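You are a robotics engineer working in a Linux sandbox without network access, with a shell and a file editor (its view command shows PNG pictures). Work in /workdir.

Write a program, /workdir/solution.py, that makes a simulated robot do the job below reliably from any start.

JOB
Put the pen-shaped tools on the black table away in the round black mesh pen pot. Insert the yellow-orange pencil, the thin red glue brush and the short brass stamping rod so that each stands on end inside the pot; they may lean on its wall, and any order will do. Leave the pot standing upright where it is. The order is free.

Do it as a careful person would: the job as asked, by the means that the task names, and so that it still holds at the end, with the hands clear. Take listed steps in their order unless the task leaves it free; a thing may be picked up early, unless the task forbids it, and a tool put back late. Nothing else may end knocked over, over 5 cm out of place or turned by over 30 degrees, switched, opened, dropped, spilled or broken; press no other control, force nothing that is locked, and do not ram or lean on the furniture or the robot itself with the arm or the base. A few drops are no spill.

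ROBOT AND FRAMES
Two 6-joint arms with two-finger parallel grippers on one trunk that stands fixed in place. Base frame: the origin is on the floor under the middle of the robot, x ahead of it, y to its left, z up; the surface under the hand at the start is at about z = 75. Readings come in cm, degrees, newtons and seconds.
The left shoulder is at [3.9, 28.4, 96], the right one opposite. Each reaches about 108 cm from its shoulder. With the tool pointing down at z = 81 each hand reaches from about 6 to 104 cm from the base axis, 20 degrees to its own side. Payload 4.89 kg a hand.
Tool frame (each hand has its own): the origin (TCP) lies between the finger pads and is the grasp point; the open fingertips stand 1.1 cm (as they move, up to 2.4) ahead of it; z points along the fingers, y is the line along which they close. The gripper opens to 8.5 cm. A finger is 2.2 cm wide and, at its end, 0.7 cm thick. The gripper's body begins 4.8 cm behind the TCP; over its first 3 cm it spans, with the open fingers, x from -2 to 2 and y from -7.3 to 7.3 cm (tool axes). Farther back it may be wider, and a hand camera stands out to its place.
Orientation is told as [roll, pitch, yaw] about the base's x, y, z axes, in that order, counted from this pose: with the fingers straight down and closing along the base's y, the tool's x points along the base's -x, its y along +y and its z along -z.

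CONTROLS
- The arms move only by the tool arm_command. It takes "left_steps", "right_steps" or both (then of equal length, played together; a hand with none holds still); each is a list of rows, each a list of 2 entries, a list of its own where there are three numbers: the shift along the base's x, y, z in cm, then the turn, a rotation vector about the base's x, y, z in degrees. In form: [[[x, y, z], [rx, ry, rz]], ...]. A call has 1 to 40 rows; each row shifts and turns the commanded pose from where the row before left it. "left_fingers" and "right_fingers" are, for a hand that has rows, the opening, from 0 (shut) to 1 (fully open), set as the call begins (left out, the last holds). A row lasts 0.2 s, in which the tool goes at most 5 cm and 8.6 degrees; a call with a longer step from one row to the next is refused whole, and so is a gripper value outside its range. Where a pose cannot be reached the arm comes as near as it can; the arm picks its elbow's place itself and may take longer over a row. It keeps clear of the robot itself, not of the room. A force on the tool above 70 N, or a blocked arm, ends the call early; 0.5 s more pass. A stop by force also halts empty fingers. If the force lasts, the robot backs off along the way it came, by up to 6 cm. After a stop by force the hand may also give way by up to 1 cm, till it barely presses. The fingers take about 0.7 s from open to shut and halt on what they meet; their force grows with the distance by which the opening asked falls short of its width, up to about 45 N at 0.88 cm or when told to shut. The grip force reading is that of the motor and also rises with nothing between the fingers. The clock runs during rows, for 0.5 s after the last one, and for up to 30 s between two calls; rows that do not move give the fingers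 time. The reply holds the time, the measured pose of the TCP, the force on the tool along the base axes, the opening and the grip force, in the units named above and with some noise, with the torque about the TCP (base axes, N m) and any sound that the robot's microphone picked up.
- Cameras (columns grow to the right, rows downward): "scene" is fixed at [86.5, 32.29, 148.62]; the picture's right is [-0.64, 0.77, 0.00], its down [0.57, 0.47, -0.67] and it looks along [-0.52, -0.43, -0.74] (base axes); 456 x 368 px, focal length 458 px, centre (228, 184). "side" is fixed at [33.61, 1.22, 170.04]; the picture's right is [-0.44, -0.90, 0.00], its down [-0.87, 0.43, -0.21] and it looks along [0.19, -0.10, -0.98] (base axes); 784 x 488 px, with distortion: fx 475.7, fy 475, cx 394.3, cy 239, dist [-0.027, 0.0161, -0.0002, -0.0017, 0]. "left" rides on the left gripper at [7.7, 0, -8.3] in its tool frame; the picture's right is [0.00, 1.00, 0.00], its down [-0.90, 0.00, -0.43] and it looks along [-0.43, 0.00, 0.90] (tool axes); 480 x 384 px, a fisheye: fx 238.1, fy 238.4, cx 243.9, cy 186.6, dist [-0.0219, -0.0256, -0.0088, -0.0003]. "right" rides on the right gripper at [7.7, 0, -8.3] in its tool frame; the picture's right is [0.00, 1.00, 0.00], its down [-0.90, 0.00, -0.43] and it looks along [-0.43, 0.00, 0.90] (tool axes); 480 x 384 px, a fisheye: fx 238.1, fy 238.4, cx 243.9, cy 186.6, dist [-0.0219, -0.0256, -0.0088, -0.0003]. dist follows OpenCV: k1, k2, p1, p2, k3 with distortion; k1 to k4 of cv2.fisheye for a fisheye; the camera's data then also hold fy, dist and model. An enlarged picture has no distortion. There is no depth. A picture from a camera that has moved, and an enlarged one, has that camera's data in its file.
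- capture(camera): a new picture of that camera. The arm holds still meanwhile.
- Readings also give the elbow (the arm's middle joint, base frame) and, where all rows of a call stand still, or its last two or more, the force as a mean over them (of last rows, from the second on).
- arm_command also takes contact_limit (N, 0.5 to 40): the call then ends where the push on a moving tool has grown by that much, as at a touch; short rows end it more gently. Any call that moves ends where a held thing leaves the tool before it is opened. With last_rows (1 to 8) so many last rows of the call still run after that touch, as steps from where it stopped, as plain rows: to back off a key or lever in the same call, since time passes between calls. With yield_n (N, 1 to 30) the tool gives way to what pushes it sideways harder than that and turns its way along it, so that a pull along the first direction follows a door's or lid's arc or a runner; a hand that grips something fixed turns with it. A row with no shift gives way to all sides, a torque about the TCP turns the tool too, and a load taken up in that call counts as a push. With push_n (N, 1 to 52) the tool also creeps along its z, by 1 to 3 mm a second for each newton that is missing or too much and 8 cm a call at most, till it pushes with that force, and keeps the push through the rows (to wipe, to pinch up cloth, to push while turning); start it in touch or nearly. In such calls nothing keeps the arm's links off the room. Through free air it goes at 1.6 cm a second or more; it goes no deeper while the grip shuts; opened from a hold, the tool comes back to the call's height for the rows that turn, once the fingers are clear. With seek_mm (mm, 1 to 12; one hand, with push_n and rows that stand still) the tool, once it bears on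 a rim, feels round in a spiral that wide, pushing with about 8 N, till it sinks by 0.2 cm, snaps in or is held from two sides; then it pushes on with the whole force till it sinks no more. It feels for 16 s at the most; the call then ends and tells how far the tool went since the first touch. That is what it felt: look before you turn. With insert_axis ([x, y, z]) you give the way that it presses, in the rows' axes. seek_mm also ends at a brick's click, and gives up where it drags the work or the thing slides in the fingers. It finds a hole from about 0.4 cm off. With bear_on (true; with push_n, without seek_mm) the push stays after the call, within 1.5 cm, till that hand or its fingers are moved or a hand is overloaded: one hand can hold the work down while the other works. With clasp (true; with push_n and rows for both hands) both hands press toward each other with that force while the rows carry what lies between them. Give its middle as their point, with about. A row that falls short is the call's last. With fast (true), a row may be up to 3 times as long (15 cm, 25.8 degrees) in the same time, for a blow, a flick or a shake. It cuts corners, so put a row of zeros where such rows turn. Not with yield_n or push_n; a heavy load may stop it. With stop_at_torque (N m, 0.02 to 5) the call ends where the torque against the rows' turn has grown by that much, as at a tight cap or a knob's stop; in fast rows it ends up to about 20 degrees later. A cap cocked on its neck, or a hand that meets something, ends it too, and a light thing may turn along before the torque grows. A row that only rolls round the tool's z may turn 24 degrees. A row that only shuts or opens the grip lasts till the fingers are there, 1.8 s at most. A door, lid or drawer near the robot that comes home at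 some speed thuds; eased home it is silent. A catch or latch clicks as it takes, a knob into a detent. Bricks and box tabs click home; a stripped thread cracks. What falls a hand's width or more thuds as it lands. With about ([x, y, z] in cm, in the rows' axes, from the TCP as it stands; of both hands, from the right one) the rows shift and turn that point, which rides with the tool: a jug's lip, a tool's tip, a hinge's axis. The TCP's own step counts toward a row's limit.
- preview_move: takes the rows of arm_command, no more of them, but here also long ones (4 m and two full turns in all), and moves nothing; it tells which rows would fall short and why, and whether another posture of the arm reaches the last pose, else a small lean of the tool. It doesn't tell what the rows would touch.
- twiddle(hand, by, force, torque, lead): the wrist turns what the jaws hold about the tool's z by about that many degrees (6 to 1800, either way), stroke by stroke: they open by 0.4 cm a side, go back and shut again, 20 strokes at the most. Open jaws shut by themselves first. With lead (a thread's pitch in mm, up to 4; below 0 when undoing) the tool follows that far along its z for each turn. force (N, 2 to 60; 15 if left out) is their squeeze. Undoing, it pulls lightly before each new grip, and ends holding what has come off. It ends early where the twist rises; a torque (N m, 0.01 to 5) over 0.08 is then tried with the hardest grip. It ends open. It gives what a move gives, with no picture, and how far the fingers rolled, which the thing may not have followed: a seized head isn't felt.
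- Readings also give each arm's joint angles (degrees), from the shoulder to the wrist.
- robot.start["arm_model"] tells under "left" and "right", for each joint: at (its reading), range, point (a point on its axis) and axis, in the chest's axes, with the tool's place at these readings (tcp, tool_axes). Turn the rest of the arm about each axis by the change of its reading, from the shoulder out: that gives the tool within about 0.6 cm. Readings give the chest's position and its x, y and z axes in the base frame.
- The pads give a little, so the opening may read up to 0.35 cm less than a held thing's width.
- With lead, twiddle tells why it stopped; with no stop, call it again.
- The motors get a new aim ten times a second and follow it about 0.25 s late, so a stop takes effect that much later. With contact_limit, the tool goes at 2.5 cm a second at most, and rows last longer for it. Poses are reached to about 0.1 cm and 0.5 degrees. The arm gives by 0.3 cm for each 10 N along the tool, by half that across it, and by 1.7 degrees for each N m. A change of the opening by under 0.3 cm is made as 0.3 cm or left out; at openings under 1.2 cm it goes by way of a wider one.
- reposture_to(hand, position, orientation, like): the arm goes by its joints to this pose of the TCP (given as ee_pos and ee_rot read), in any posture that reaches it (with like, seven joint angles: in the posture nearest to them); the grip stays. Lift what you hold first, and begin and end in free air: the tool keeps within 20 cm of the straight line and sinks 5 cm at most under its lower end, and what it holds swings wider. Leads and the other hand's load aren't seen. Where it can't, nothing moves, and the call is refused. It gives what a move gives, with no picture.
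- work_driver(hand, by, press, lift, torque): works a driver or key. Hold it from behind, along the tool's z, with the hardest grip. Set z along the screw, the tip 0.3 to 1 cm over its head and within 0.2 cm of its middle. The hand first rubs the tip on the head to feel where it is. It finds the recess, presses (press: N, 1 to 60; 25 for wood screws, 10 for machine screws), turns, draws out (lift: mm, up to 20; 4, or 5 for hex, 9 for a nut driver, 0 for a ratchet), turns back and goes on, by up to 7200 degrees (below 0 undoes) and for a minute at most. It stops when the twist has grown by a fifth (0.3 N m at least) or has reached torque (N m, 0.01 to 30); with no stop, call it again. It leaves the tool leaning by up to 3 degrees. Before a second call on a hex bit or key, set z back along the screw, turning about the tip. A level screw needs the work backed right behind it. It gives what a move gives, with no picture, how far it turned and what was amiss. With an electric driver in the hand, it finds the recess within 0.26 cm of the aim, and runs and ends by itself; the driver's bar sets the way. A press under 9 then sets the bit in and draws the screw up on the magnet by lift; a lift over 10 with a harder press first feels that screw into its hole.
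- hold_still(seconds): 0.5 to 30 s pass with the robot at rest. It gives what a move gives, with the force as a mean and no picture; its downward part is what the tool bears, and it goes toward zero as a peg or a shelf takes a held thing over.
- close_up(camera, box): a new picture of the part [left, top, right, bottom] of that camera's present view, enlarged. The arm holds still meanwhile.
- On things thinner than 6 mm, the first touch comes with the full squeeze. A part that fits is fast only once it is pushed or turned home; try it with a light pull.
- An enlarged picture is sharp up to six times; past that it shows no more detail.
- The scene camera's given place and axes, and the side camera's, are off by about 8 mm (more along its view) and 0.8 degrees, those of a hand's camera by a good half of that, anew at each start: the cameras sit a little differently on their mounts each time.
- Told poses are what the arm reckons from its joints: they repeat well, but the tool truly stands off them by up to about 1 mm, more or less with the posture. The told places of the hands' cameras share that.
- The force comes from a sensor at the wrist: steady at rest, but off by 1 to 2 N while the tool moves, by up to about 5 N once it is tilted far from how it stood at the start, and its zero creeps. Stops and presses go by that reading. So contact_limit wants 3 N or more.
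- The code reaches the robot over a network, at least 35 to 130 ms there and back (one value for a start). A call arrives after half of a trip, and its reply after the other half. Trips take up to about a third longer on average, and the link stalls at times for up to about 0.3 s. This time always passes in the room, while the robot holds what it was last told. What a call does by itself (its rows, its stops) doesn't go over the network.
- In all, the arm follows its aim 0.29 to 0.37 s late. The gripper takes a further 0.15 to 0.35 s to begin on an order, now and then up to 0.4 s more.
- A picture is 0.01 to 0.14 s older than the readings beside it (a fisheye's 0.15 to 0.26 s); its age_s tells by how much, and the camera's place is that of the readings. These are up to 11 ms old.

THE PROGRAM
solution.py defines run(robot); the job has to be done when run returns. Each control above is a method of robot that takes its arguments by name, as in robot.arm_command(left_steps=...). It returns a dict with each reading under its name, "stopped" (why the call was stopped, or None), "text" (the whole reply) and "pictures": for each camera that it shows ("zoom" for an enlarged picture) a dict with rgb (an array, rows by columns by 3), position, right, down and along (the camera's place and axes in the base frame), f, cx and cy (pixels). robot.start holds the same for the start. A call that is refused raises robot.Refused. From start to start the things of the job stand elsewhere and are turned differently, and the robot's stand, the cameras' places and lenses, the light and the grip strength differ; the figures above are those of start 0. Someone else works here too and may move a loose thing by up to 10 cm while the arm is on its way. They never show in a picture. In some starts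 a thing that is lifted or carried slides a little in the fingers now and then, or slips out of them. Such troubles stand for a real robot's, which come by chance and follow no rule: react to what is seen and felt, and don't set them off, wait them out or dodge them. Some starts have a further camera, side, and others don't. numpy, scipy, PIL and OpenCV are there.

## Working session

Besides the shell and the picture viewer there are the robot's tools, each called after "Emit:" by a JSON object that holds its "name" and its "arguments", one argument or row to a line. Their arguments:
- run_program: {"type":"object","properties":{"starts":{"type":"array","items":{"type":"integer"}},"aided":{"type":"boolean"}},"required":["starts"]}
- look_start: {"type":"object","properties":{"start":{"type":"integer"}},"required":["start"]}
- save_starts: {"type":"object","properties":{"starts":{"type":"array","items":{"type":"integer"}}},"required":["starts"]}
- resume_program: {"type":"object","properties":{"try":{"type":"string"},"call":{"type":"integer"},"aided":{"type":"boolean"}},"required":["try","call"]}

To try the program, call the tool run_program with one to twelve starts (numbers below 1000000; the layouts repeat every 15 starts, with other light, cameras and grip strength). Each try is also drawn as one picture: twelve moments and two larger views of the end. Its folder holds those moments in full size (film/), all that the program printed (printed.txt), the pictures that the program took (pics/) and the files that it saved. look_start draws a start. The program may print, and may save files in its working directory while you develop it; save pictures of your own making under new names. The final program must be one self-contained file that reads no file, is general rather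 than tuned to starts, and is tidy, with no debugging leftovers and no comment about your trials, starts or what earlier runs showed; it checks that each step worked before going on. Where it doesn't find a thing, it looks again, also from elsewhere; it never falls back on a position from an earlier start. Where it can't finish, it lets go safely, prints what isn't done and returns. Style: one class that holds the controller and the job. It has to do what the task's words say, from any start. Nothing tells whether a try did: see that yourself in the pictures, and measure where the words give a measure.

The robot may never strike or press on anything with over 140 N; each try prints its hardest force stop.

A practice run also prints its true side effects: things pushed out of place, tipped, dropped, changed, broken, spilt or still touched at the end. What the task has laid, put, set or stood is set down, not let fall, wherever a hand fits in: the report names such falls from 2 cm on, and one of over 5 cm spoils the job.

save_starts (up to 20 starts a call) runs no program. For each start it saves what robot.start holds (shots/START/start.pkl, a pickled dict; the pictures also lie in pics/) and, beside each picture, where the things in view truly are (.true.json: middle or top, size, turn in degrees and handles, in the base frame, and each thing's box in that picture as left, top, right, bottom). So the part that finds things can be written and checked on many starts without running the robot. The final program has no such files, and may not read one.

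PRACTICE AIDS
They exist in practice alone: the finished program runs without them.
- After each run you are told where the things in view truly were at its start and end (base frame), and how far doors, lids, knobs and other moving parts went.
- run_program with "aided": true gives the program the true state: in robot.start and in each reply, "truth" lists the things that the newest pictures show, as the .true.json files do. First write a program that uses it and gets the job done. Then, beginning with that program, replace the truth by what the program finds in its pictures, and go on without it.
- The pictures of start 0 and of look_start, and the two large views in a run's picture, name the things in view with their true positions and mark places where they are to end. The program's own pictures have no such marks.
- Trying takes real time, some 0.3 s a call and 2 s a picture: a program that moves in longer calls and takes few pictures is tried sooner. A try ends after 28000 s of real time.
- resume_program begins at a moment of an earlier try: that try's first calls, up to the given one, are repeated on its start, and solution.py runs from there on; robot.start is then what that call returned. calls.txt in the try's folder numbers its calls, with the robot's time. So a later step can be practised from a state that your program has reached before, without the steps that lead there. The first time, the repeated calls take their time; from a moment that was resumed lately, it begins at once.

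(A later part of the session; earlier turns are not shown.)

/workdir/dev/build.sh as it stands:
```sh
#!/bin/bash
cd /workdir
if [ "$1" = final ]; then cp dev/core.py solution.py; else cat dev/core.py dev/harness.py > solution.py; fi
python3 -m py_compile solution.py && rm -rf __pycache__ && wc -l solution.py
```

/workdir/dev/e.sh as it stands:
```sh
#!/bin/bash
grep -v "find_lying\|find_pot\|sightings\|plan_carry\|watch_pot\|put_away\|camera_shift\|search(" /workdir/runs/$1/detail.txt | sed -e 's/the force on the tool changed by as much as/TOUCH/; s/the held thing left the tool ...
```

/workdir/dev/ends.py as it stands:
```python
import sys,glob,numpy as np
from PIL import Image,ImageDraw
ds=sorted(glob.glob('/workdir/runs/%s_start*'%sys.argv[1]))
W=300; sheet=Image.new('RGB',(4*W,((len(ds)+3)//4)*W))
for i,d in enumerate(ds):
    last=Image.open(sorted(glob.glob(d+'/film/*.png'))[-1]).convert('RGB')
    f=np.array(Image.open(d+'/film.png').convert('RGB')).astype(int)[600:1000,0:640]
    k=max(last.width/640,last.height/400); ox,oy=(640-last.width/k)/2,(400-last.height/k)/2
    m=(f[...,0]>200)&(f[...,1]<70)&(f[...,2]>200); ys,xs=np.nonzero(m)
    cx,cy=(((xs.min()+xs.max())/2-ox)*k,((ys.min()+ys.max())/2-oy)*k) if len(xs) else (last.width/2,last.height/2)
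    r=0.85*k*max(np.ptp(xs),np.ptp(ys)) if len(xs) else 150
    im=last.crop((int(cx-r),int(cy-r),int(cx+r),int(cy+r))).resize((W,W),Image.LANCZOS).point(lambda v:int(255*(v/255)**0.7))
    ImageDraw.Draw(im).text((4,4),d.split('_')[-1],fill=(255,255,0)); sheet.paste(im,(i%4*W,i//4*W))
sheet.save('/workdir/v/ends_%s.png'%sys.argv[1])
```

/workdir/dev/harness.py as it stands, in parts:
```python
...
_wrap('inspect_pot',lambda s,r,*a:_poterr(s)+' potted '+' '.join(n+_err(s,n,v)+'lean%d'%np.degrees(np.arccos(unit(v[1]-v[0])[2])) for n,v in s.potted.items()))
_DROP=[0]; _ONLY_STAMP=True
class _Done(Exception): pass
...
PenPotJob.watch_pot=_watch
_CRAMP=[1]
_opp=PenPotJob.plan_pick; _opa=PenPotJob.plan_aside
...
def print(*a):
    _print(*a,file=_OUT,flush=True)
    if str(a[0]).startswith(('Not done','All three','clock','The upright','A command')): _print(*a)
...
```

```bash
cd /workdir && for s in 1 3 5 7 10; do echo == $s; dev/e.sh 021_start$s 130 | grep -v "TOUCH\|survey\|locate_pot\|^ *fit\|^clock" | sed -n '/FORCED/,$p' | awk '{k=$2 $NF; if($2=="stamp" && last=="stamp") next; last=$2; print}'; done
```

```text
== 1
FORCED CRAMP 107 -0.70 [84.8,-12.6,77.7,-184.5,-21.8]
  49.6 plan_aside ->  move [22.0,-25.9,0.0,-182.1,0.0] [#9]
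  51.5  row 5 (left hand): DROP gap 0.00 at [62.8,13.4,82.4,-2.5,-21.5] [#9]
  56.3 lay_down([84.8,-12.6,77.7,-184.5,-21.8]) -> None  [#9]
  66.0 inspect_pot(stamp) -> True pot [0.1,-0.3] potted  [#11]
  68.1  stamp left [67.0,13.1,77.6,-3.3,-36.0] gap 3 hold 8.1 clear 2.7 ins 0.9  [#12]
  86.2 pinch ->  True gap 0.96 F 44 dz 0.06 [#14]
 103.3 insert() -> True yaw -42 gap 0.96 foot [0.8,-0.7,-0.0] [#16]
 119.5 inspect_pot() -> True pot [0.1,-0.2] potted stamp[-0.0,-0.3,-0.1]lean9 [#18]
== 3
FORCED CRAMP 778 -1.30 [86.0,0.6,77.7,-148.7,-22.2]
  41.7 plan_aside ->  move [10.2,-5.1,0.0,-124.9,0.0] [#7]
  61.8 lay_down([86.0,0.6,77.7,-148.7,-22.2]) -> None  [#7]
  68.5 inspect_pot(stamp) -> True pot [0.0,-0.1] potted  [#9]
  68.5  stamp left [88.1,1.9,77.6,-148.1,-22.0] gap 3 hold 2.6 clear 2.2 ins -9.6 ASIDE [#9]
  85.6 pinch ->  True gap 0.97 F 42 dz 0.04 [#11]
The stamp lies cramped; laying it aside first.
  85.6 plan_aside ->  move [-9.0,15.6,0.0,0.0,0.0] [#11]
  99.7 lay_down([78.5,17.3,77.7,-149.1,-21.9]) -> None  [#11]
 104.7  stamp left [73.8,14.3,77.6,-148.7,-36.0] gap 3 hold 8.1 clear 2.7 ins 0.9  [#12]
 120.7 pinch ->  True gap 0.99 F 43 dz 0.06 [#14]
 138.7 insert() -> True yaw -35 gap 0.99 foot [0.9,-0.6,0.2] [#16]
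 147.7 inspect_pot() -> True pot [0.1,-0.1] potted stamp[0.2,-0.2,-0.1]lean11 [#18]
== 5
FORCED CRAMP 14 -1.04 [86.8,3.2,77.7,-165.5,-21.8]
  53.0 plan_aside ->  move [14.1,-38.8,0.0,-209.4,0.0] [#10]
  62.6  row 36 (left hand): DROP gap 0.00 at [86.8,3.2,85.0,-165.5,-22.0] [#10]
  67.3 lay_down([86.8,3.2,77.7,-165.5,-21.8]) -> None  [#10]
  74.8 inspect_pot(stamp) -> True pot [0.1,-0.1] potted  [#12]
  74.8  stamp right [83.9,-1.6,77.4,-140.2,-48.0] gap 3 hold 8.1 clear 1.5 ins 1.0  [#12]
  94.8 pinch ->  True gap 0.95 F 26 dz 0.04 [#14]
  97.6  row 9 (right hand): DROP gap 0.00 at [83.8,-2.7,84.9,-105.3,-32.0] [#15]
  97.6 insert() -> False yaw -105 gap 0.00 foot [10.2,-0.8,5.0] [#15]
The stamp slipped out of the fingers; looking for it.
 105.9 inspect_pot(stamp) -> True pot [-0.1,-0.1] potted  [#17]
 105.9  stamp left [85.4,-1.0,77.6,-126.2,-22.0] gap 3 hold 2.6 clear 1.5 ins -9.6 ASIDE [#17]
 128.1 inspect_pot(stamp) -> True pot [0.1,-0.0] potted  [#21]
 128.1  stamp left [85.4,-1.0,77.6,-125.7,-30.0] gap 3 hold 2.5 clear 1.6 ins -5.7 ASIDE [#21]
 144.1 pinch ->  True gap 0.95 F 26 dz 0.05 [#23]
The stamp lies cramped; laying it aside first.
 144.1 plan_aside ->  move [-15.6,-9.0,0.0,0.0,0.0] [#23]
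 157.9 lay_down([69.5,-10.4,77.7,-125.0,-29.9]) -> None  [#23]
 163.7 inspect_pot(stamp) -> True pot [0.1,-0.1] potted  [#25]
 163.7  stamp left [66.4,-15.0,77.6,-125.3,-36.0] gap 3 hold 8.1 clear 2.7 ins 0.9  [#25]
 179.0 pinch ->  True gap 0.99 F 25 dz 0.05 [#27]
 196.2 insert() -> True yaw -27 gap 0.95 foot [0.9,-0.4,0.1] [#29]
 205.2 inspect_pot() -> True pot [0.1,-0.1] potted stamp[0.1,-0.0,-0.1]lean10 [#31]
== 7
FORCED CRAMP 618 -1.23 [90.0,-3.7,77.7,140.4,-22.0]
  42.0 plan_aside ->  move [21.3,-29.4,0.0,194.9,0.0] [#8]
  66.2 lay_down([90.0,-3.7,77.7,140.4,-22.0]) -> None  [#8]
  73.7 inspect_pot(stamp) -> True pot [0.1,-0.3] potted  [#10]
  76.1  stamp right [93.4,-6.5,77.6,140.6,-30.0] gap 3 hold 1.1 clear 1.9 ins -8.7 ASIDE [#11]
 101.5 pinch ->  True gap 0.88 F 25 dz -0.03 [#14]
The stamp lies cramped; laying it aside first.
 101.5 plan_aside ->  move [-15.6,-9.0,0.0,0.0,0.0] [#14]
 115.3 lay_down([76.0,-13.8,77.6,141.0,-22.1]) -> None  [#14]
 119.8  stamp right [78.9,-15.5,77.6,-40.1,-36.0] gap 3 hold 8.1 clear 2.7 ins 0.9  [#15]
 133.6 pinch ->  True gap 1.00 F 24 dz -0.01 [#17]
 150.6 insert() -> True yaw 31 gap 1.00 foot [1.0,0.6,0.2] [#19]
 159.1 inspect_pot() -> True pot [0.1,0.4] potted stamp[0.6,0.7,-0.0]lean1 [#21]
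== 10
FORCED CRAMP 255 -1.04 [83.2,8.8,77.7,116.7,-21.7]
  40.6 plan_aside ->  move [13.5,-24.2,0.0,50.2,0.0] [#7]
  56.8 lay_down([83.2,8.8,77.7,116.7,-21.7]) -> None  [#7]
  63.8 inspect_pot(stamp) -> True pot [0.0,0.1] potted  [#9]
  63.8  stamp left [84.3,7.0,77.6,116.4,-22.0] gap 3 hold 2.6 clear 2.1 ins -9.6 ASIDE [#9]
  87.9 pinch ->  True gap 0.84 F 44 dz 0.09 [#13]
The stamp lies cramped; laying it aside first.
  87.9 plan_aside ->  move [-18.0,0.0,0.0,0.0,0.0] [#13]
 101.8 lay_down([66.7,3.3,77.7,116.6,-22.2]) -> None  [#13]
 107.1  stamp right [65.0,6.9,77.6,117.0,-36.0] gap 3 hold 8.1 clear 2.7 ins 0.9  [#14]
 127.3 pinch ->  True gap 0.97 F 45 dz 0.04 [#16]
 138.9  row 15 (right hand): DROP gap 0.00 at [84.2,20.4,89.4,39.1,44.7] [#18]
 138.9 insert() -> False yaw 39 gap 0.00 foot [0.9,0.7,4.5] [#18]
The stamp slipped out of the fingers; looking for it.
 152.1 inspect_pot(stamp) -> True pot [-0.0,0.2] potted stamp[0.1,0.2,-0.0]lean0 [#20]
```

```bash
cd /workdir && sed -i 's/_ONLY_STAMP=True/_ONLY_STAMP=False/; s/^_CRAMP=\[1\]/_CRAMP=[0]/' dev/harness.py && dev/build.sh final && cmp solution.py dev/core.py && cp solution.py dev/final_v2.py && grep -c "truth\|open(\|pickle" solution.py
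```

```text
953 solution.py
0
```

Emit:
{"name": "run_program", "arguments": {
  "starts": [3000,3001,3002,3003,3004,3005,3006,3007,3008,3009,3010,3011],
  "aided": false
}}

```text
start 3000: the program ran to its end; ended at 197 s after 90 calls; force stops 0; side effects: none; picture: runs/022_start3000/film.png
truly, at the start (base frame, cm): brass flower stamp middle [54.2, 17.1, 75.5], turned -21.0 degrees; pen pot top [59.2, 7.2, 75.4], turned 10.0 degrees; glue brush middle [53.1, -29.9, 75.5], turned -40.0 degrees; pencil middle [62.7, -8.6, 75.4], turned -109.0 degrees; pen pot middle [59.2, 7.2, 79.9], turned 10.0 degrees; clear ruler middle [95.0, 31.2, 75.2], turned 151.0 degrees; leather card holder middle [95.6, 21.8, 75.1], turned -69.0 degrees
truly, at the end (base frame, cm): brass flower stamp middle [61.2, 6.2, 80.4], turned -33.0 degrees; pen pot top [59.2, 7.2, 75.4], turned 10.0 degrees; glue brush middle [59.2, 8.7, 82.4], turned 76.0 degrees; pencil middle [60.1, 8.8, 82.9], turned -107.0 degrees
The brush slipped out of the fingers; looking for it.
All three tools stand in the pot.

start 3001: the program ran to its end; ended at 218 s after 102 calls; force stops 0; side effects: none; picture: runs/022_start3001/film.png
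truly, at the start (base frame, cm): brass flower stamp middle [55.8, 14.2, 75.5], turned -3.0 degrees; pen pot top [75.7, -20.2, 75.4], turned 151.0 degrees; glue brush middle [51.5, -35.7, 75.5], turned 134.0 degrees; pencil middle [84.9, -25.7, 75.4], turned 88.0 degrees; pen pot middle [75.7, -20.2, 79.9], turned 151.0 degrees; tape backing scrap middle [93.8, -0.1, 75.0], its own corners [[92.2, 0.0, 75.0], [92.3, -0.8, 75.0], [95.2, -0.3, 75.0], [95.0, 0.4, 75.0]], 100% lying open; mallet middle [93.1, -9.6, 75.7], turned -177.0 degrees; leather card holder middle [95.6, 21.7, 75.1], turned -69.0 degrees
truly, at the end (base frame, cm): brass flower stamp middle [77.4, -22.0, 80.4], turned -42.0 degrees; pen pot top [75.7, -20.2, 75.4], turned 151.0 degrees; glue brush middle [77.0, -19.6, 82.5], turned 13.0 degrees; pencil middle [77.6, -20.5, 82.9], turned -164.0 degrees
The pencil slipped out of the fingers; looking for it.
The pencil slipped out of the fingers; looking for it.
All three tools stand in the pot.

start 3002: the program ran to its end; ended at 173 s after 75 calls; force stops 0; side effects: none; picture: runs/022_start3002/film.png
truly, at the start (base frame, cm): brass flower stamp middle [64.5, 26.6, 75.5], turned 10.0 degrees; pen pot top [59.9, 17.0, 75.4], turned -163.0 degrees; glue brush middle [57.3, -37.7, 75.5], turned -141.0 degrees; pencil middle [50.3, -4.2, 75.4], turned 81.0 degrees; pen pot middle [59.9, 17.0, 79.9], turned -163.0 degrees; metal bowl middle [92.0, -26.8, 77.1], turned -90.0 degrees; mallet middle [88.1, -9.6, 75.7], turned -177.0 degrees; tape backing scrap middle [98.6, -19.9, 75.0], its own corners [[97.7, -18.8, 75.0], [98.8, -21.1, 75.0], [99.3, -20.8, 75.0], [98.3, -18.7, 75.0]], 100% lying open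; clear ruler middle [90.0, 31.2, 75.2], turned 151.0 degrees; leather card holder middle [90.6, 21.7, 75.1], turned -69.0 degrees
truly, at the end (base frame, cm): brass flower stamp middle [61.8, 15.9, 80.4], turned -25.0 degrees; pen pot top [59.9, 17.0, 75.4], turned -163.0 degrees; glue brush middle [57.8, 19.0, 83.8], turned 123.0 degrees; pencil middle [60.8, 18.3, 82.6], turned 64.0 degrees; pen pot middle [59.9, 17.0, 79.9], turned -163.0 degrees
All three tools stand in the pot.

start 3003: the program ran to its end; ended at 172 s after 75 calls; force stops 0; side effects: none; picture: runs/022_start3003/film.png
truly, at the start (base frame, cm): brass flower stamp middle [75.3, 6.0, 75.5], turned 156.0 degrees; pen pot top [78.7, -7.9, 75.4], turned 136.0 degrees; glue brush middle [65.9, -15.8, 75.5], turned 118.0 degrees; pencil middle [84.9, -28.9, 75.4], turned -58.0 degrees; pen pot middle [78.7, -7.9, 79.9], turned 136.0 degrees
truly, at the end (base frame, cm): brass flower stamp middle [80.6, -6.9, 80.4], turned 22.0 degrees; pen pot top [78.7, -7.9, 75.4], turned 136.0 degrees; glue brush middle [79.8, -6.4, 82.7], turned 38.0 degrees; pencil middle [80.2, -9.3, 83.0], turned 174.0 degrees
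All three tools stand in the pot.

start 3004: the program ran to its end; ended at 167 s after 74 calls; force stops 0; side effects: none; picture: runs/022_start3004/film.png
truly, at the start (base frame, cm): brass flower stamp middle [58.0, 20.9, 75.5], turned -173.0 degrees; pen pot top [57.4, -5.4, 75.4], turned 49.0 degrees; glue brush middle [47.1, -5.1, 75.5], turned -89.0 degrees; pencil middle [70.5, -0.6, 75.4], turned 56.0 degrees; pen pot middle [57.4, -5.4, 79.9], turned 49.0 degrees; clear ruler middle [90.0, 36.2, 75.2], turned 151.0 degrees; leather card holder middle [90.6, 26.7, 75.1], turned -69.0 degrees
truly, at the end (base frame, cm): brass flower stamp middle [59.1, -6.9, 80.4], turned 138.0 degrees; pen pot top [57.4, -5.4, 75.4], turned 49.0 degrees; glue brush middle [57.5, -3.9, 82.5], turned 72.0 degrees; pencil middle [58.3, -4.1, 82.6], turned 70.0 degrees; pen pot middle [57.4, -5.4, 79.9], turned 49.0 degrees
All three tools stand in the pot.

start 3005: the program ran to its end; ended at 169 s after 75 calls; force stops 0; side effects: none; picture: runs/022_start3005/film.png
truly, at the start (base frame, cm): brass flower stamp middle [72.7, 34.5, 75.5], turned -132.0 degrees; pen pot top [75.8, 6.5, 75.4], turned 174.0 degrees; glue brush middle [84.2, -31.1, 75.5], turned -7.0 degrees; pencil middle [80.3, -8.2, 75.4], turned 26.0 degrees; pen pot middle [75.8, 6.5, 79.9], turned 174.0 degrees
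truly, at the end (base frame, cm): brass flower stamp middle [77.6, 5.3, 80.4], turned 149.0 degrees; pen pot top [75.8, 6.5, 75.4], turned 174.0 degrees; glue brush middle [76.5, 7.8, 82.5], turned 38.0 degrees; pencil middle [77.4, 7.2, 82.8], turned -150.0 degrees
All three tools stand in the pot.

start 3006: the program ran to its end; ended at 165 s after 74 calls; force stops 0; side effects: none; picture: runs/022_start3006/film.png
truly, at the start (base frame, cm): brass flower stamp middle [75.4, 23.4, 75.5], turned 39.0 degrees; pen pot top [68.0, -3.6, 75.4], turned 73.0 degrees; glue brush middle [53.7, -11.3, 75.5], turned 122.0 degrees; pencil middle [70.3, -27.1, 75.4], turned -157.0 degrees; pen pot middle [68.0, -3.6, 79.9], turned 73.0 degrees
truly, at the end (base frame, cm): brass flower stamp middle [69.9, -4.8, 80.4], turned -36.0 degrees; pen pot top [68.0, -3.6, 75.4], turned 73.0 degrees; glue brush middle [69.2, -2.8, 82.5], turned 51.0 degrees; pencil middle [68.4, -1.8, 82.8], turned -122.0 degrees
All three tools stand in the pot.

start 3007: the program ran to its end; ended at 163 s after 78 calls; force stops 0; side effects: none; picture: runs/022_start3007/film.png
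truly, at the start (base frame, cm): brass flower stamp middle [68.3, 26.2, 75.5], turned -54.0 degrees; pen pot top [86.9, 6.9, 75.4], turned -100.0 degrees; glue brush middle [68.4, -43.0, 75.5], turned -152.0 degrees; pencil middle [58.1, -19.9, 75.4], turned -160.0 degrees; pen pot middle [86.9, 6.9, 79.9], turned -100.0 degrees; leather card holder middle [100.6, 21.8, 75.1], turned -69.0 degrees; metal bowl middle [102.0, -26.8, 77.1], turned -90.0 degrees
truly, at the end (base frame, cm): brass flower stamp middle [89.0, 5.9, 80.4], turned -24.0 degrees; pen pot top [86.9, 6.9, 75.4], turned -100.0 degrees; glue brush middle [88.3, 7.2, 82.4], turned -156.0 degrees; pencil middle [88.3, 9.6, 84.1], turned -120.0 degrees
All three tools stand in the pot.

start 3008: the program ran to its end; ended at 191 s after 92 calls; force stops 0; side effects: none; picture: runs/022_start3008/film.png
truly, at the start (base frame, cm): brass flower stamp middle [51.2, 21.7, 75.5], turned -109.0 degrees; pen pot top [70.2, -1.7, 75.4], turned -134.0 degrees; glue brush middle [69.4, -43.8, 75.5], turned -102.0 degrees; pencil middle [74.2, -29.2, 75.4], turned 179.0 degrees; pen pot middle [70.2, -1.7, 79.9], turned -134.0 degrees; metal bowl middle [92.0, -31.8, 77.1], turned -90.0 degrees; leather card holder middle [90.6, 16.8, 75.1], turned -69.0 degrees; clear ruler middle [90.0, 26.2, 75.2], turned 151.0 degrees
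truly, at the end (base frame, cm): brass flower stamp middle [72.1, -2.9, 80.4], turned 144.0 degrees; pen pot top [70.2, -1.7, 75.4], turned -134.0 degrees; glue brush middle [71.0, -0.6, 82.3], turned -131.0 degrees; pencil middle [70.8, 1.3, 84.1], turned -87.0 degrees
The brass rod slipped out of the fingers; looking for it.
All three tools stand in the pot.

start 3009: the program ran to its end; ended at 159 s after 74 calls; force stops 0; side effects: none; picture: runs/022_start3009/film.png
truly, at the start (base frame, cm): brass flower stamp middle [52.9, 36.3, 75.5], turned 80.0 degrees; pen pot top [58.2, -11.2, 75.4], turned 131.0 degrees; glue brush middle [78.5, -37.2, 75.5], turned 70.0 degrees; pencil middle [66.2, -3.1, 75.4], turned 89.0 degrees; pen pot middle [58.2, -11.2, 79.9], turned 131.0 degrees; metal bowl middle [97.0, -26.8, 77.1], turned -90.0 degrees; mallet middle [93.1, -9.6, 75.7], turned -177.0 degrees
truly, at the end (base frame, cm): brass flower stamp middle [59.8, -12.7, 80.4], turned 133.0 degrees; pen pot top [58.2, -11.2, 75.4], turned 131.0 degrees; glue brush middle [61.1, -11.2, 83.8], turned -15.0 degrees; pencil middle [58.6, -9.7, 82.6], turned 65.0 degrees; pen pot middle [58.2, -11.2, 79.9], turned 131.0 degrees
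All three tools stand in the pot.

start 3010: the program ran to its end; ended at 155 s after 72 calls; force stops 0; side effects: none; picture: runs/022_start3010/film.png
truly, at the start (base frame, cm): brass flower stamp middle [69.5, 32.6, 75.5], turned -113.0 degrees; pen pot top [83.6, 19.8, 75.4], turned 13.0 degrees; glue brush middle [79.0, -31.2, 75.5], turned -44.0 degrees; pencil middle [80.6, 0.6, 75.4], turned -87.0 degrees; pen pot middle [83.6, 19.8, 79.9], turned 13.0 degrees; clear ruler middle [95.0, 36.2, 75.2], turned 151.0 degrees; leather card holder middle [95.6, 26.7, 75.1], turned -69.0 degrees; lining cloth middle [95.2, 49.4, 75.6], its own corners [[79.0, 67.6, 75.0], [76.1, 52.0, 75.0], [102.2, 31.2, 75.1], [111.8, 51.5, 75.6]], 100% lying open
truly, at the end (base frame, cm): brass flower stamp middle [83.8, 17.8, 80.3], turned 41.0 degrees; pen pot top [83.9, 19.7, 75.4], turned 13.0 degrees; glue brush middle [85.5, 21.8, 83.3], turned -163.0 degrees; pencil middle [85.5, 20.4, 82.9], turned -140.0 degrees
The brass rod slipped out of the fingers; looking for it.
All three tools stand in the pot.

start 3011: the program ran to its end; ended at 170 s after 80 calls; force stops 0; side effects: none; picture: runs/022_start3011/film.png
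truly, at the start (base frame, cm): brass flower stamp middle [71.3, 6.3, 75.5], turned -53.0 degrees; pen pot top [85.1, -15.8, 75.4], turned -3.0 degrees; glue brush middle [58.7, -44.9, 75.5], turned -123.0 degrees; pencil middle [63.3, -6.4, 75.4], turned 98.0 degrees
truly, at the end (base frame, cm): brass flower stamp middle [87.3, -15.3, 80.4], turned 24.0 degrees; pen pot top [85.1, -15.8, 75.4], turned -3.0 degrees; glue brush middle [85.7, -17.1, 82.3], turned 119.0 degrees; pencil middle [85.7, -18.8, 84.1], turned 97.0 degrees
All three tools stand in the pot.
```

Emit:
{"name": "run_program", "arguments": {
  "starts": [4512,4513,4514,4515,4516,4517,4518,4519,4520,4521,4522,4523],
  "aided": false
}}

```text
start 4512: the program ran to its end; ended at 188 s after 88 calls; force stops 0; side effects: none; picture: runs/023_start4512/film.png
truly, at the start (base frame, cm): brass flower stamp middle [66.4, 29.1, 75.5], turned 103.0 degrees; pen pot top [79.2, 15.9, 75.4], turned 49.0 degrees; glue brush middle [58.3, -25.3, 75.5], turned -46.0 degrees; pencil middle [66.2, -7.8, 75.4], turned 81.0 degrees; pen pot middle [79.2, 15.9, 79.9], turned 49.0 degrees; clear ruler middle [90.0, 31.2, 75.2], turned 151.0 degrees; lining cloth middle [90.2, 44.4, 75.6], its own corners [[74.0, 62.6, 75.0], [71.1, 47.0, 75.0], [97.2, 26.2, 75.1], [106.8, 46.5, 75.6]], 100% lying open; double-sided tape roll middle [84.1, 55.6, 75.8], turned -90.0 degrees; leather card holder middle [90.6, 21.7, 75.1], turned -69.0 degrees; zip pull middle [99.1, 40.4, 76.9], turned -68.0 degrees; metal bowl middle [92.0, -26.8, 77.1], turned -90.0 degrees; mallet middle [88.1, -9.6, 75.7], turned -177.0 degrees
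truly, at the end (base frame, cm): brass flower stamp middle [81.3, 15.2, 80.4], turned -16.0 degrees; pen pot top [79.2, 15.9, 75.4], turned 49.0 degrees; glue brush middle [79.0, 17.3, 82.5], turned 84.0 degrees; pencil middle [79.8, 17.4, 82.6], turned 81.0 degrees
The brass rod slipped out of the fingers; looking for it.
All three tools stand in the pot.

start 4513: the program ran to its end; ended at 191 s after 85 calls; force stops 0; side effects: none; picture: runs/023_start4513/film.png
truly, at the start (base frame, cm): brass flower stamp middle [70.5, 19.1, 75.5], turned -109.0 degrees; pen pot top [65.3, -2.4, 75.4], turned -151.0 degrees; glue brush middle [48.4, 3.6, 75.5], turned 58.0 degrees; pencil middle [88.0, -35.4, 75.4], turned -26.0 degrees; pen pot middle [65.3, -2.4, 79.9], turned -151.0 degrees; leather card holder middle [90.6, 26.7, 75.1], turned -69.0 degrees; clear ruler middle [90.0, 36.2, 75.2], turned 151.0 degrees; tape backing scrap middle [88.8, 4.9, 75.0], its own corners [[87.2, 5.0, 75.0], [87.3, 4.2, 75.0], [90.2, 4.7, 75.0], [90.0, 5.4, 75.0]], 100% lying open; four-prong pricking iron middle [97.1, 16.1, 75.2], turned -37.0 degrees; lining cloth middle [90.2, 49.4, 75.6], its own corners [[74.0, 67.6, 75.0], [71.1, 52.0, 75.0], [97.2, 31.2, 75.1], [106.8, 51.5, 75.6]], 100% lying open; metal bowl middle [92.0, -21.8, 77.1], turned -90.0 degrees
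truly, at the end (base frame, cm): brass flower stamp middle [67.1, -3.8, 80.4], turned -36.0 degrees; pen pot top [65.3, -2.4, 75.4], turned -151.0 degrees; glue brush middle [65.8, -0.9, 82.5], turned 47.0 degrees; pencil middle [67.0, -1.6, 82.8], turned -139.0 degrees
All three tools stand in the pot.

start 4514: the program ran to its end; ended at 203 s after 96 calls; force stops 0; side effects: none; picture: runs/023_start4514/film.png
truly, at the start (base frame, cm): brass flower stamp middle [87.1, 14.7, 75.5], turned 97.0 degrees; pen pot top [68.2, 4.8, 75.4], turned 39.0 degrees; glue brush middle [76.0, -5.0, 75.5], turned -11.0 degrees; pencil middle [76.6, -22.2, 75.4], turned 37.0 degrees; pen pot middle [68.2, 4.8, 79.9], turned 39.0 degrees
truly, at the end (base frame, cm): brass flower stamp middle [70.2, 3.8, 80.4], turned -31.0 degrees; pen pot top [68.2, 4.8, 75.4], turned 39.0 degrees; glue brush middle [68.3, 6.3, 82.5], turned 63.0 degrees; pencil middle [69.3, 6.2, 82.8], turned -116.0 degrees
The brush slipped out of the fingers; looking for it.
All three tools stand in the pot.

start 4515: the program ran to its end; ended at 155 s after 72 calls; force stops 0; side effects: none; picture: runs/023_start4515/film.png
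truly, at the start (base frame, cm): brass flower stamp middle [54.2, 17.1, 75.5], turned -21.0 degrees; pen pot top [59.2, 7.2, 75.4], turned 10.0 degrees; glue brush middle [53.1, -29.9, 75.5], turned -40.0 degrees; pencil middle [62.7, -8.6, 75.4], turned -109.0 degrees; pen pot middle [59.2, 7.2, 79.9], turned 10.0 degrees; metal bowl middle [97.0, -26.8, 77.1], turned -90.0 degrees; mallet middle [93.1, -9.6, 75.7], turned -177.0 degrees; clear ruler middle [95.0, 31.2, 75.2], turned 151.0 degrees; leather card holder middle [95.6, 21.7, 75.1], turned -69.0 degrees; tape backing scrap middle [93.8, -0.1, 75.0], its own corners [[92.2, 0.0, 75.0], [92.3, -0.8, 75.0], [95.2, -0.3, 75.0], [95.0, 0.4, 75.0]], 100% lying open
truly, at the end (base frame, cm): brass flower stamp middle [61.2, 8.5, 80.4], turned -129.0 degrees; pen pot top [59.4, 7.2, 75.4], turned 10.0 degrees; glue brush middle [62.1, 8.1, 83.8], turned 64.0 degrees; pencil middle [58.5, 8.7, 82.8], turned -66.0 degrees
All three tools stand in the pot.

start 4516: the program ran to its end; ended at 170 s after 75 calls; force stops 0; side effects: none; picture: runs/023_start4516/film.png
truly, at the start (base frame, cm): brass flower stamp middle [55.8, 14.2, 75.5], turned -3.0 degrees; pen pot top [75.7, -20.2, 75.4], turned 151.0 degrees; glue brush middle [51.5, -35.7, 75.5], turned 134.0 degrees; pencil middle [84.9, -25.7, 75.4], turned 88.0 degrees; pen pot middle [75.7, -20.2, 79.9], turned 151.0 degrees; leather card holder middle [95.6, 21.7, 75.1], turned -69.0 degrees; tape backing scrap middle [93.8, -0.1, 75.0], its own corners [[92.2, 0.0, 75.0], [92.3, -0.8, 75.0], [95.2, -0.3, 75.0], [95.0, 0.4, 75.0]], 100% lying open
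truly, at the end (base frame, cm): brass flower stamp middle [77.4, -21.7, 80.4], turned -38.0 degrees; pen pot top [75.7, -20.2, 75.4], turned 151.0 degrees; glue brush middle [77.1, -22.9, 83.7], turned -17.0 degrees; pencil middle [77.2, -17.6, 84.0], turned -121.0 degrees
All three tools stand in the pot.

start 4517: the program ran to its end; ended at 170 s after 78 calls; force stops 0; side effects: none; picture: runs/023_start4517/film.png
truly, at the start (base frame, cm): brass flower stamp middle [64.5, 26.6, 75.5], turned 10.0 degrees; pen pot top [59.9, 17.0, 75.4], turned -163.0 degrees; glue brush middle [57.3, -37.7, 75.5], turned -141.0 degrees; pencil middle [50.3, -4.2, 75.4], turned 81.0 degrees; pen pot middle [59.9, 17.0, 79.9], turned -163.0 degrees; metal bowl middle [92.0, -26.8, 77.1], turned -90.0 degrees; clear ruler middle [90.0, 31.2, 75.2], turned 151.0 degrees; mallet middle [88.1, -9.6, 75.7], turned -177.0 degrees; lining cloth middle [90.2, 44.4, 75.6], its own corners [[74.0, 62.6, 75.0], [71.1, 47.0, 75.0], [97.2, 26.2, 75.1], [106.8, 46.5, 75.6]], 100% lying open; double-sided tape roll middle [84.1, 55.6, 75.8], turned -90.0 degrees; leather card holder middle [90.6, 21.7, 75.1], turned -69.0 degrees; tape backing scrap middle [88.8, -0.1, 75.0], its own corners [[87.2, 0.0, 75.0], [87.3, -0.8, 75.0], [90.2, -0.3, 75.0], [90.0, 0.4, 75.0]], 100% lying open
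truly, at the end (base frame, cm): brass flower stamp middle [61.8, 16.0, 80.4], turned -25.0 degrees; pen pot top [59.9, 17.0, 75.4], turned -163.0 degrees; glue brush middle [60.2, 19.6, 83.3], turned -133.0 degrees; pencil middle [60.9, 18.2, 82.6], turned 70.0 degrees; pen pot middle [59.9, 17.0, 79.9], turned -163.0 degrees
All three tools stand in the pot.

start 4518: the program ran to its end; ended at 162 s after 72 calls; force stops 0; side effects: none; picture: runs/023_start4518/film.png
truly, at the start (base frame, cm): brass flower stamp middle [75.3, 6.0, 75.5], turned 156.0 degrees; pen pot top [78.7, -7.9, 75.4], turned 136.0 degrees; glue brush middle [65.9, -15.8, 75.5], turned 118.0 degrees; pencil middle [84.9, -28.9, 75.4], turned -58.0 degrees; pen pot middle [78.7, -7.9, 79.9], turned 136.0 degrees
truly, at the end (base frame, cm): brass flower stamp middle [80.9, -7.2, 80.4], turned 27.0 degrees; pen pot top [78.8, -8.0, 75.4], turned 137.0 degrees; glue brush middle [81.8, -7.8, 83.8], turned 43.0 degrees; pencil middle [78.2, -6.3, 82.8], turned -79.0 degrees
All three tools stand in the pot.

start 4519: the program ran to its end; ended at 165 s after 74 calls; force stops 0; side effects: none; picture: runs/023_start4519/film.png
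truly, at the start (base frame, cm): brass flower stamp middle [58.0, 20.9, 75.5], turned -173.0 degrees; pen pot top [57.4, -5.4, 75.4], turned 49.0 degrees; glue brush middle [47.1, -5.1, 75.5], turned -89.0 degrees; pencil middle [70.5, -0.6, 75.4], turned 56.0 degrees; pen pot middle [57.4, -5.4, 79.9], turned 49.0 degrees; clear ruler middle [90.0, 36.2, 75.2], turned 151.0 degrees; leather card holder middle [90.6, 26.7, 75.1], turned -69.0 degrees; lining cloth middle [90.2, 49.4, 75.6], its own corners [[74.0, 67.6, 75.0], [71.1, 52.0, 75.0], [97.2, 31.2, 75.1], [106.8, 51.5, 75.6]], 100% lying open; metal bowl middle [92.0, -21.8, 77.1], turned -90.0 degrees; double-sided tape roll middle [84.1, 60.6, 75.8], turned -90.0 degrees; tape backing scrap middle [88.8, 4.9, 75.0], its own corners [[87.2, 5.0, 75.0], [87.3, 4.2, 75.0], [90.2, 4.7, 75.0], [90.0, 5.4, 75.0]], 100% lying open; four-prong pricking iron middle [97.1, 16.1, 75.2], turned -37.0 degrees; mallet middle [88.1, -4.6, 75.7], turned -177.0 degrees
truly, at the end (base frame, cm): brass flower stamp middle [58.9, -7.0, 80.4], turned 140.0 degrees; pen pot top [57.4, -5.4, 75.4], turned 49.0 degrees; glue brush middle [57.6, -3.8, 82.6], turned 48.0 degrees; pencil middle [58.5, -4.3, 82.6], turned 45.0 degrees; pen pot middle [57.4, -5.4, 79.9], turned 49.0 degrees
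All three tools stand in the pot.

start 4520: the program ran to its end; ended at 202 s after 98 calls; force stops 0; side effects: none; picture: runs/023_start4520/film.png
truly, at the start (base frame, cm): brass flower stamp middle [72.7, 34.5, 75.5], turned -132.0 degrees; pen pot top [75.8, 6.5, 75.4], turned 174.0 degrees; glue brush middle [84.2, -31.1, 75.5], turned -7.0 degrees; pencil middle [80.3, -8.2, 75.4], turned 26.0 degrees; pen pot middle [75.8, 6.5, 79.9], turned 174.0 degrees
truly, at the end (base frame, cm): brass flower stamp middle [77.8, 5.5, 80.4], turned 154.0 degrees; pen pot top [75.8, 6.5, 75.4], turned 175.0 degrees; glue brush middle [76.6, 7.7, 82.5], turned 37.0 degrees; pencil middle [77.9, 4.4, 83.8], turned 159.0 degrees
The brass rod slipped out of the fingers; looking for it.
The brass rod slipped out of the fingers; looking for it.
All three tools stand in the pot.

start 4521: the program ran to its end; ended at 177 s after 81 calls; force stops 0; side effects: none; picture: runs/023_start4521/film.png
truly, at the start (base frame, cm): brass flower stamp middle [75.4, 23.4, 75.5], turned 39.0 degrees; pen pot top [68.0, -3.6, 75.4], turned 73.0 degrees; glue brush middle [53.7, -11.3, 75.5], turned 122.0 degrees; pencil middle [70.3, -27.1, 75.4], turned -157.0 degrees; metal bowl middle [92.0, -21.8, 77.1], turned -90.0 degrees; leather card holder middle [90.6, 26.7, 75.1], turned -69.0 degrees; clear ruler middle [90.0, 36.2, 75.2], turned 151.0 degrees; pen pot middle [68.0, -3.6, 79.9], turned 73.0 degrees; tape backing scrap middle [88.8, 4.9, 75.0], its own corners [[87.2, 5.0, 75.0], [87.3, 4.2, 75.0], [90.2, 4.7, 75.0], [90.0, 5.4, 75.0]], 100% lying open
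truly, at the end (base frame, cm): brass flower stamp middle [69.8, -4.8, 80.4], turned 145.0 degrees; pen pot top [68.0, -3.6, 75.4], turned 73.0 degrees; glue brush middle [68.2, -2.3, 82.4], turned 77.0 degrees; pencil middle [69.7, -2.1, 83.2], turned -128.0 degrees
All three tools stand in the pot.

start 4522: the program ran to its end; ended at 178 s after 81 calls; force stops 0; side effects: none; picture: runs/023_start4522/film.png
truly, at the start (base frame, cm): brass flower stamp middle [68.3, 26.2, 75.5], turned -55.0 degrees; pen pot top [86.9, 6.9, 75.4], turned -100.0 degrees; glue brush middle [68.4, -43.0, 75.5], turned -152.0 degrees; pencil middle [58.1, -19.9, 75.4], turned -160.0 degrees; pen pot middle [86.9, 6.9, 79.9], turned -100.0 degrees
truly, at the end (base frame, cm): brass flower stamp middle [88.8, 6.1, 80.4], turned -23.0 degrees; pen pot top [86.9, 6.9, 75.4], turned -100.0 degrees; glue brush middle [87.2, 9.5, 83.3], turned -130.0 degrees; pencil middle [87.9, 8.3, 82.8], turned -109.0 degrees
All three tools stand in the pot.

start 4523: the program ran to its end; ended at 192 s after 87 calls; force stops 0; side effects: none; picture: runs/023_start4523/film.png
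truly, at the start (base frame, cm): brass flower stamp middle [51.2, 21.7, 75.5], turned -109.0 degrees; pen pot top [70.2, -1.7, 75.4], turned -134.0 degrees; glue brush middle [69.4, -43.8, 75.5], turned -102.0 degrees; pencil middle [74.2, -29.2, 75.4], turned 179.0 degrees; pen pot middle [70.2, -1.7, 79.9], turned -134.0 degrees; clear ruler middle [90.0, 26.2, 75.2], turned 151.0 degrees; leather card holder middle [90.6, 16.7, 75.1], turned -69.0 degrees; metal bowl middle [92.0, -31.8, 77.1], turned -90.0 degrees; lining cloth middle [90.2, 39.4, 75.6], its own corners [[74.0, 57.6, 75.0], [71.1, 42.0, 75.0], [97.2, 21.2, 75.1], [106.8, 41.5, 75.6]], 100% lying open; tape backing scrap middle [88.8, -5.1, 75.0], its own corners [[87.1, -5.0, 75.0], [87.3, -5.8, 75.0], [90.2, -5.3, 75.0], [90.0, -4.6, 75.0]], 100% lying open; four-prong pricking iron middle [97.1, 6.1, 75.2], turned -37.0 degrees; mallet middle [88.1, -14.6, 75.7], turned -177.0 degrees; double-sided tape roll middle [84.1, 50.6, 75.8], turned -90.0 degrees
truly, at the end (base frame, cm): brass flower stamp middle [71.3, 0.3, 80.3], turned -68.0 degrees; pen pot top [70.3, -1.7, 75.4], turned -133.0 degrees; glue brush middle [71.6, -1.9, 82.3], turned 167.0 degrees; pencil middle [72.6, -3.7, 84.0], turned 133.0 degrees
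The brass rod slipped out of the fingers; looking for it.
The brass rod slipped out of the fingers; looking for it.
All three tools stand in the pot.
```

```bash
cd /workdir && python3 dev/ends.py 022 && python3 dev/ends.py 023 && python3 -c "
from PIL import Image
a,b=(Image.open('v/ends_%s.png'%r) for r in ('022','023'))
s=Image.new('RGB',(1320,880))
for i in range(24):
    im=(a,b)[i//12]; k=i%12; s.paste(im.crop((k%4*300,k//4*300,k%4*300+300,k//4*300+300)).resize((220,220),Image.LANCZOS),(i%6*220,i//6*220))
s.save('v/ends_both.png')"; grep -c slipped runs/02[23]_start*/printed.txt | grep -v ":0"; grep -l "cramped\|leans\|Not done" runs/02[23]_start*/printed.txt
```

```text
runs/022_start3000/printed.txt:1
runs/022_start3001/printed.txt:2
runs/022_start3008/printed.txt:1
runs/022_start3010/printed.txt:1
runs/023_start4512/printed.txt:1
runs/023_start4514/printed.txt:1
runs/023_start4520/printed.txt:2
runs/023_start4523/printed.txt:2
```

View /workdir/v/ends_both.png

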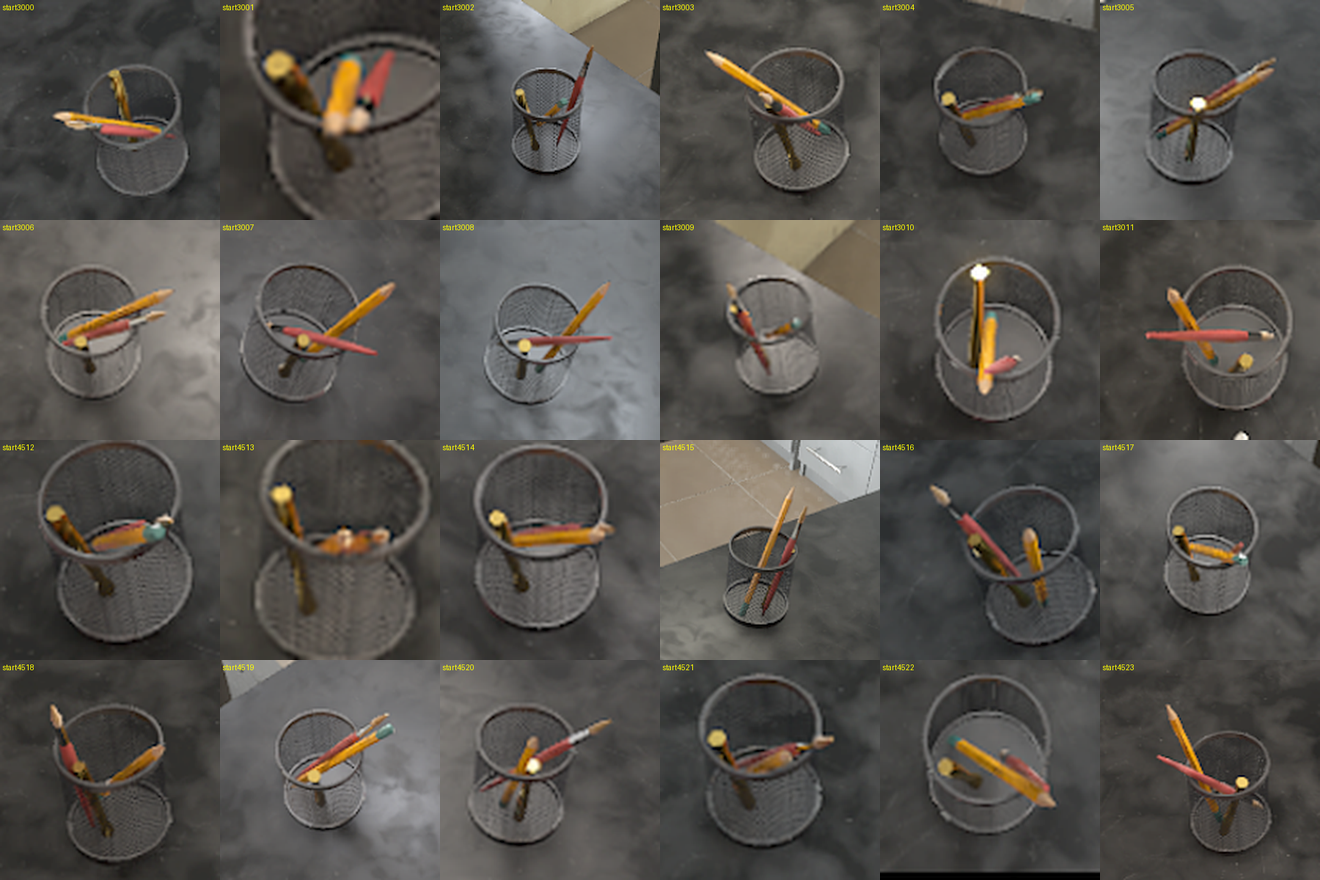

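```bash
cd /workdir && cmp solution.py dev/final_v2.py && cmp solution.py runs/023_start4523/solution.py && echo same; grep -n "^class \|^def run" solution.py; grep -niE "trial|start [0-9]|debug|todo|earlier run" solution.py; for r in 022_start3010 023_start4523; do echo $r; sed -n 22,48p runs/$r/calls.txt | awk '{printf "%s:%s ", $2,substr($4,1,3)}'; echo; ls runs/$r/pics | grep png | tr '\n' ' '; echo; done
```

```text
same
393:class PenPotJob:
952:def run(robot):
022_start3010
39.2:arm 39.3:cap 45.3:arm 46.7:arm 49.2:arm 49.3:cap 51.4:arm 51.5:cap 54.7:arm 54.7:cap 59.9:arm 60.0:cap 64.0:arm 64.1:cap 66.1:arm 68.1:arm 69.8:arm 69.9:cap 75.7:arm 75.8:cap 78.0:arm 83.0:arm 86.0:arm 87.6:arm 90.7:arm 94.4:arm 94.5:cap 
000_left.png 000_right.png 000_scene.png 000_side.png 003_scene.png 004_side.png 007_left.png 011_right.png 014_right.png 016_right.png 020_left.png 023_left.png 028_scene.png 033_left.png 036_left.png 038_left.png 041_left.png 043_left.png 048_scene.png 051_scene.png 060_left.png 063_left.png 067_right.png 070_right.png 075_scene.png 078_scene.png 089_left.png 091_left.png 
023_start4523
42.9:arm 43.0:cap 48.8:arm 50.5:arm 53.3:arm 53.5:cap 55.3:arm 55.4:cap 60.3:arm 66.2:arm 66.3:cap 70.7:arm 70.8:cap 73.3:arm 75.6:arm 77.3:arm 77.4:cap 84.8:arm 86.4:arm 89.5:arm 89.7:cap 91.9:arm 92.0:cap 96.2:arm 96.4:cap 100.7:arm 100.8:cap 
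000_left.png 000_right.png 000_scene.png 000_side.png 004_scene.png 005_side.png 008_left.png 012_right.png 015_right.png 017_right.png 021_left.png 024_left.png 029_scene.png 034_left.png 037_left.png 042_right.png 044_right.png 049_scene.png 054_right.png 057_right.png 059_right.png 062_right.png 064_right.png 067_right.png 072_scene.png 074_scene.png 083_right.png 085_right.png 088_right.png 090_right.png 095_scene.png 097_scene.png 105_right.png 108_right.png 
```

```bash
cd /workdir && python3 - <<'E'
import glob,os
from PIL import Image
for d in sorted(glob.glob('runs/02[23]_start*')):
    n=open(d+'/printed.txt').read().count('slipped')
    cams=[os.path.basename(f)[4:-4] for f in sorted(glob.glob(d+'/pics/*.png')) if not os.path.basename(f).startswith('000')]
    pinches=sum(c=='scene' and p in('left','right') for p,c in zip(cams,cams[1:]))
    if n or pinches!=3: print(d,'slips',n,'pinches',pinches,'not re-picked',3+n-pinches)
s=Image.new('RGB',(960,384))
for i,f in enumerate(('022_start3010/pics/033_left.png','023_start4523/pics/054_right.png')):
    s.paste(Image.open('runs/'+f).convert('RGB').point(lambda v:int(255*(v/255)**0.7)),(480*i,0))
s.save('v/a.png')
E
```

```text
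runs/022_start3000 slips 1 pinches 4 not re-picked 0
runs/022_start3001 slips 2 pinches 5 not re-picked 0
runs/022_start3008 slips 1 pinches 4 not re-picked 0
runs/022_start3010 slips 1 pinches 3 not re-picked 1
runs/023_start4512 slips 1 pinches 4 not re-picked 0
runs/023_start4514 slips 1 pinches 4 not re-picked 0
runs/023_start4520 slips 2 pinches 5 not re-picked 0
runs/023_start4523 slips 2 pinches 4 not re-picked 1
```

View /workdir/v/a.png

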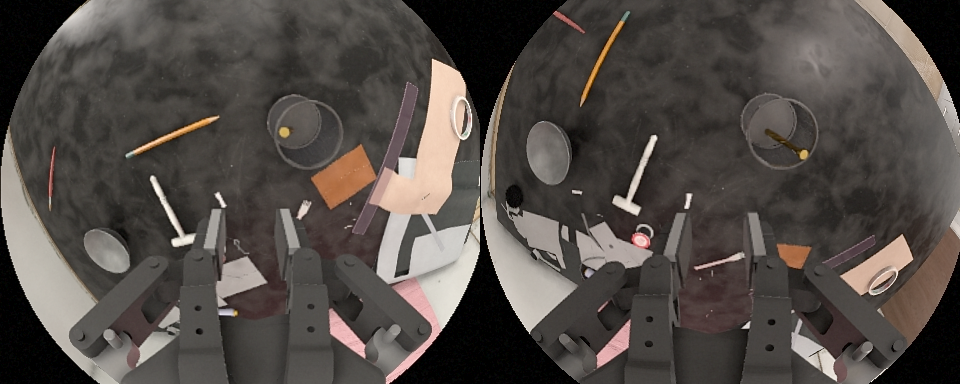

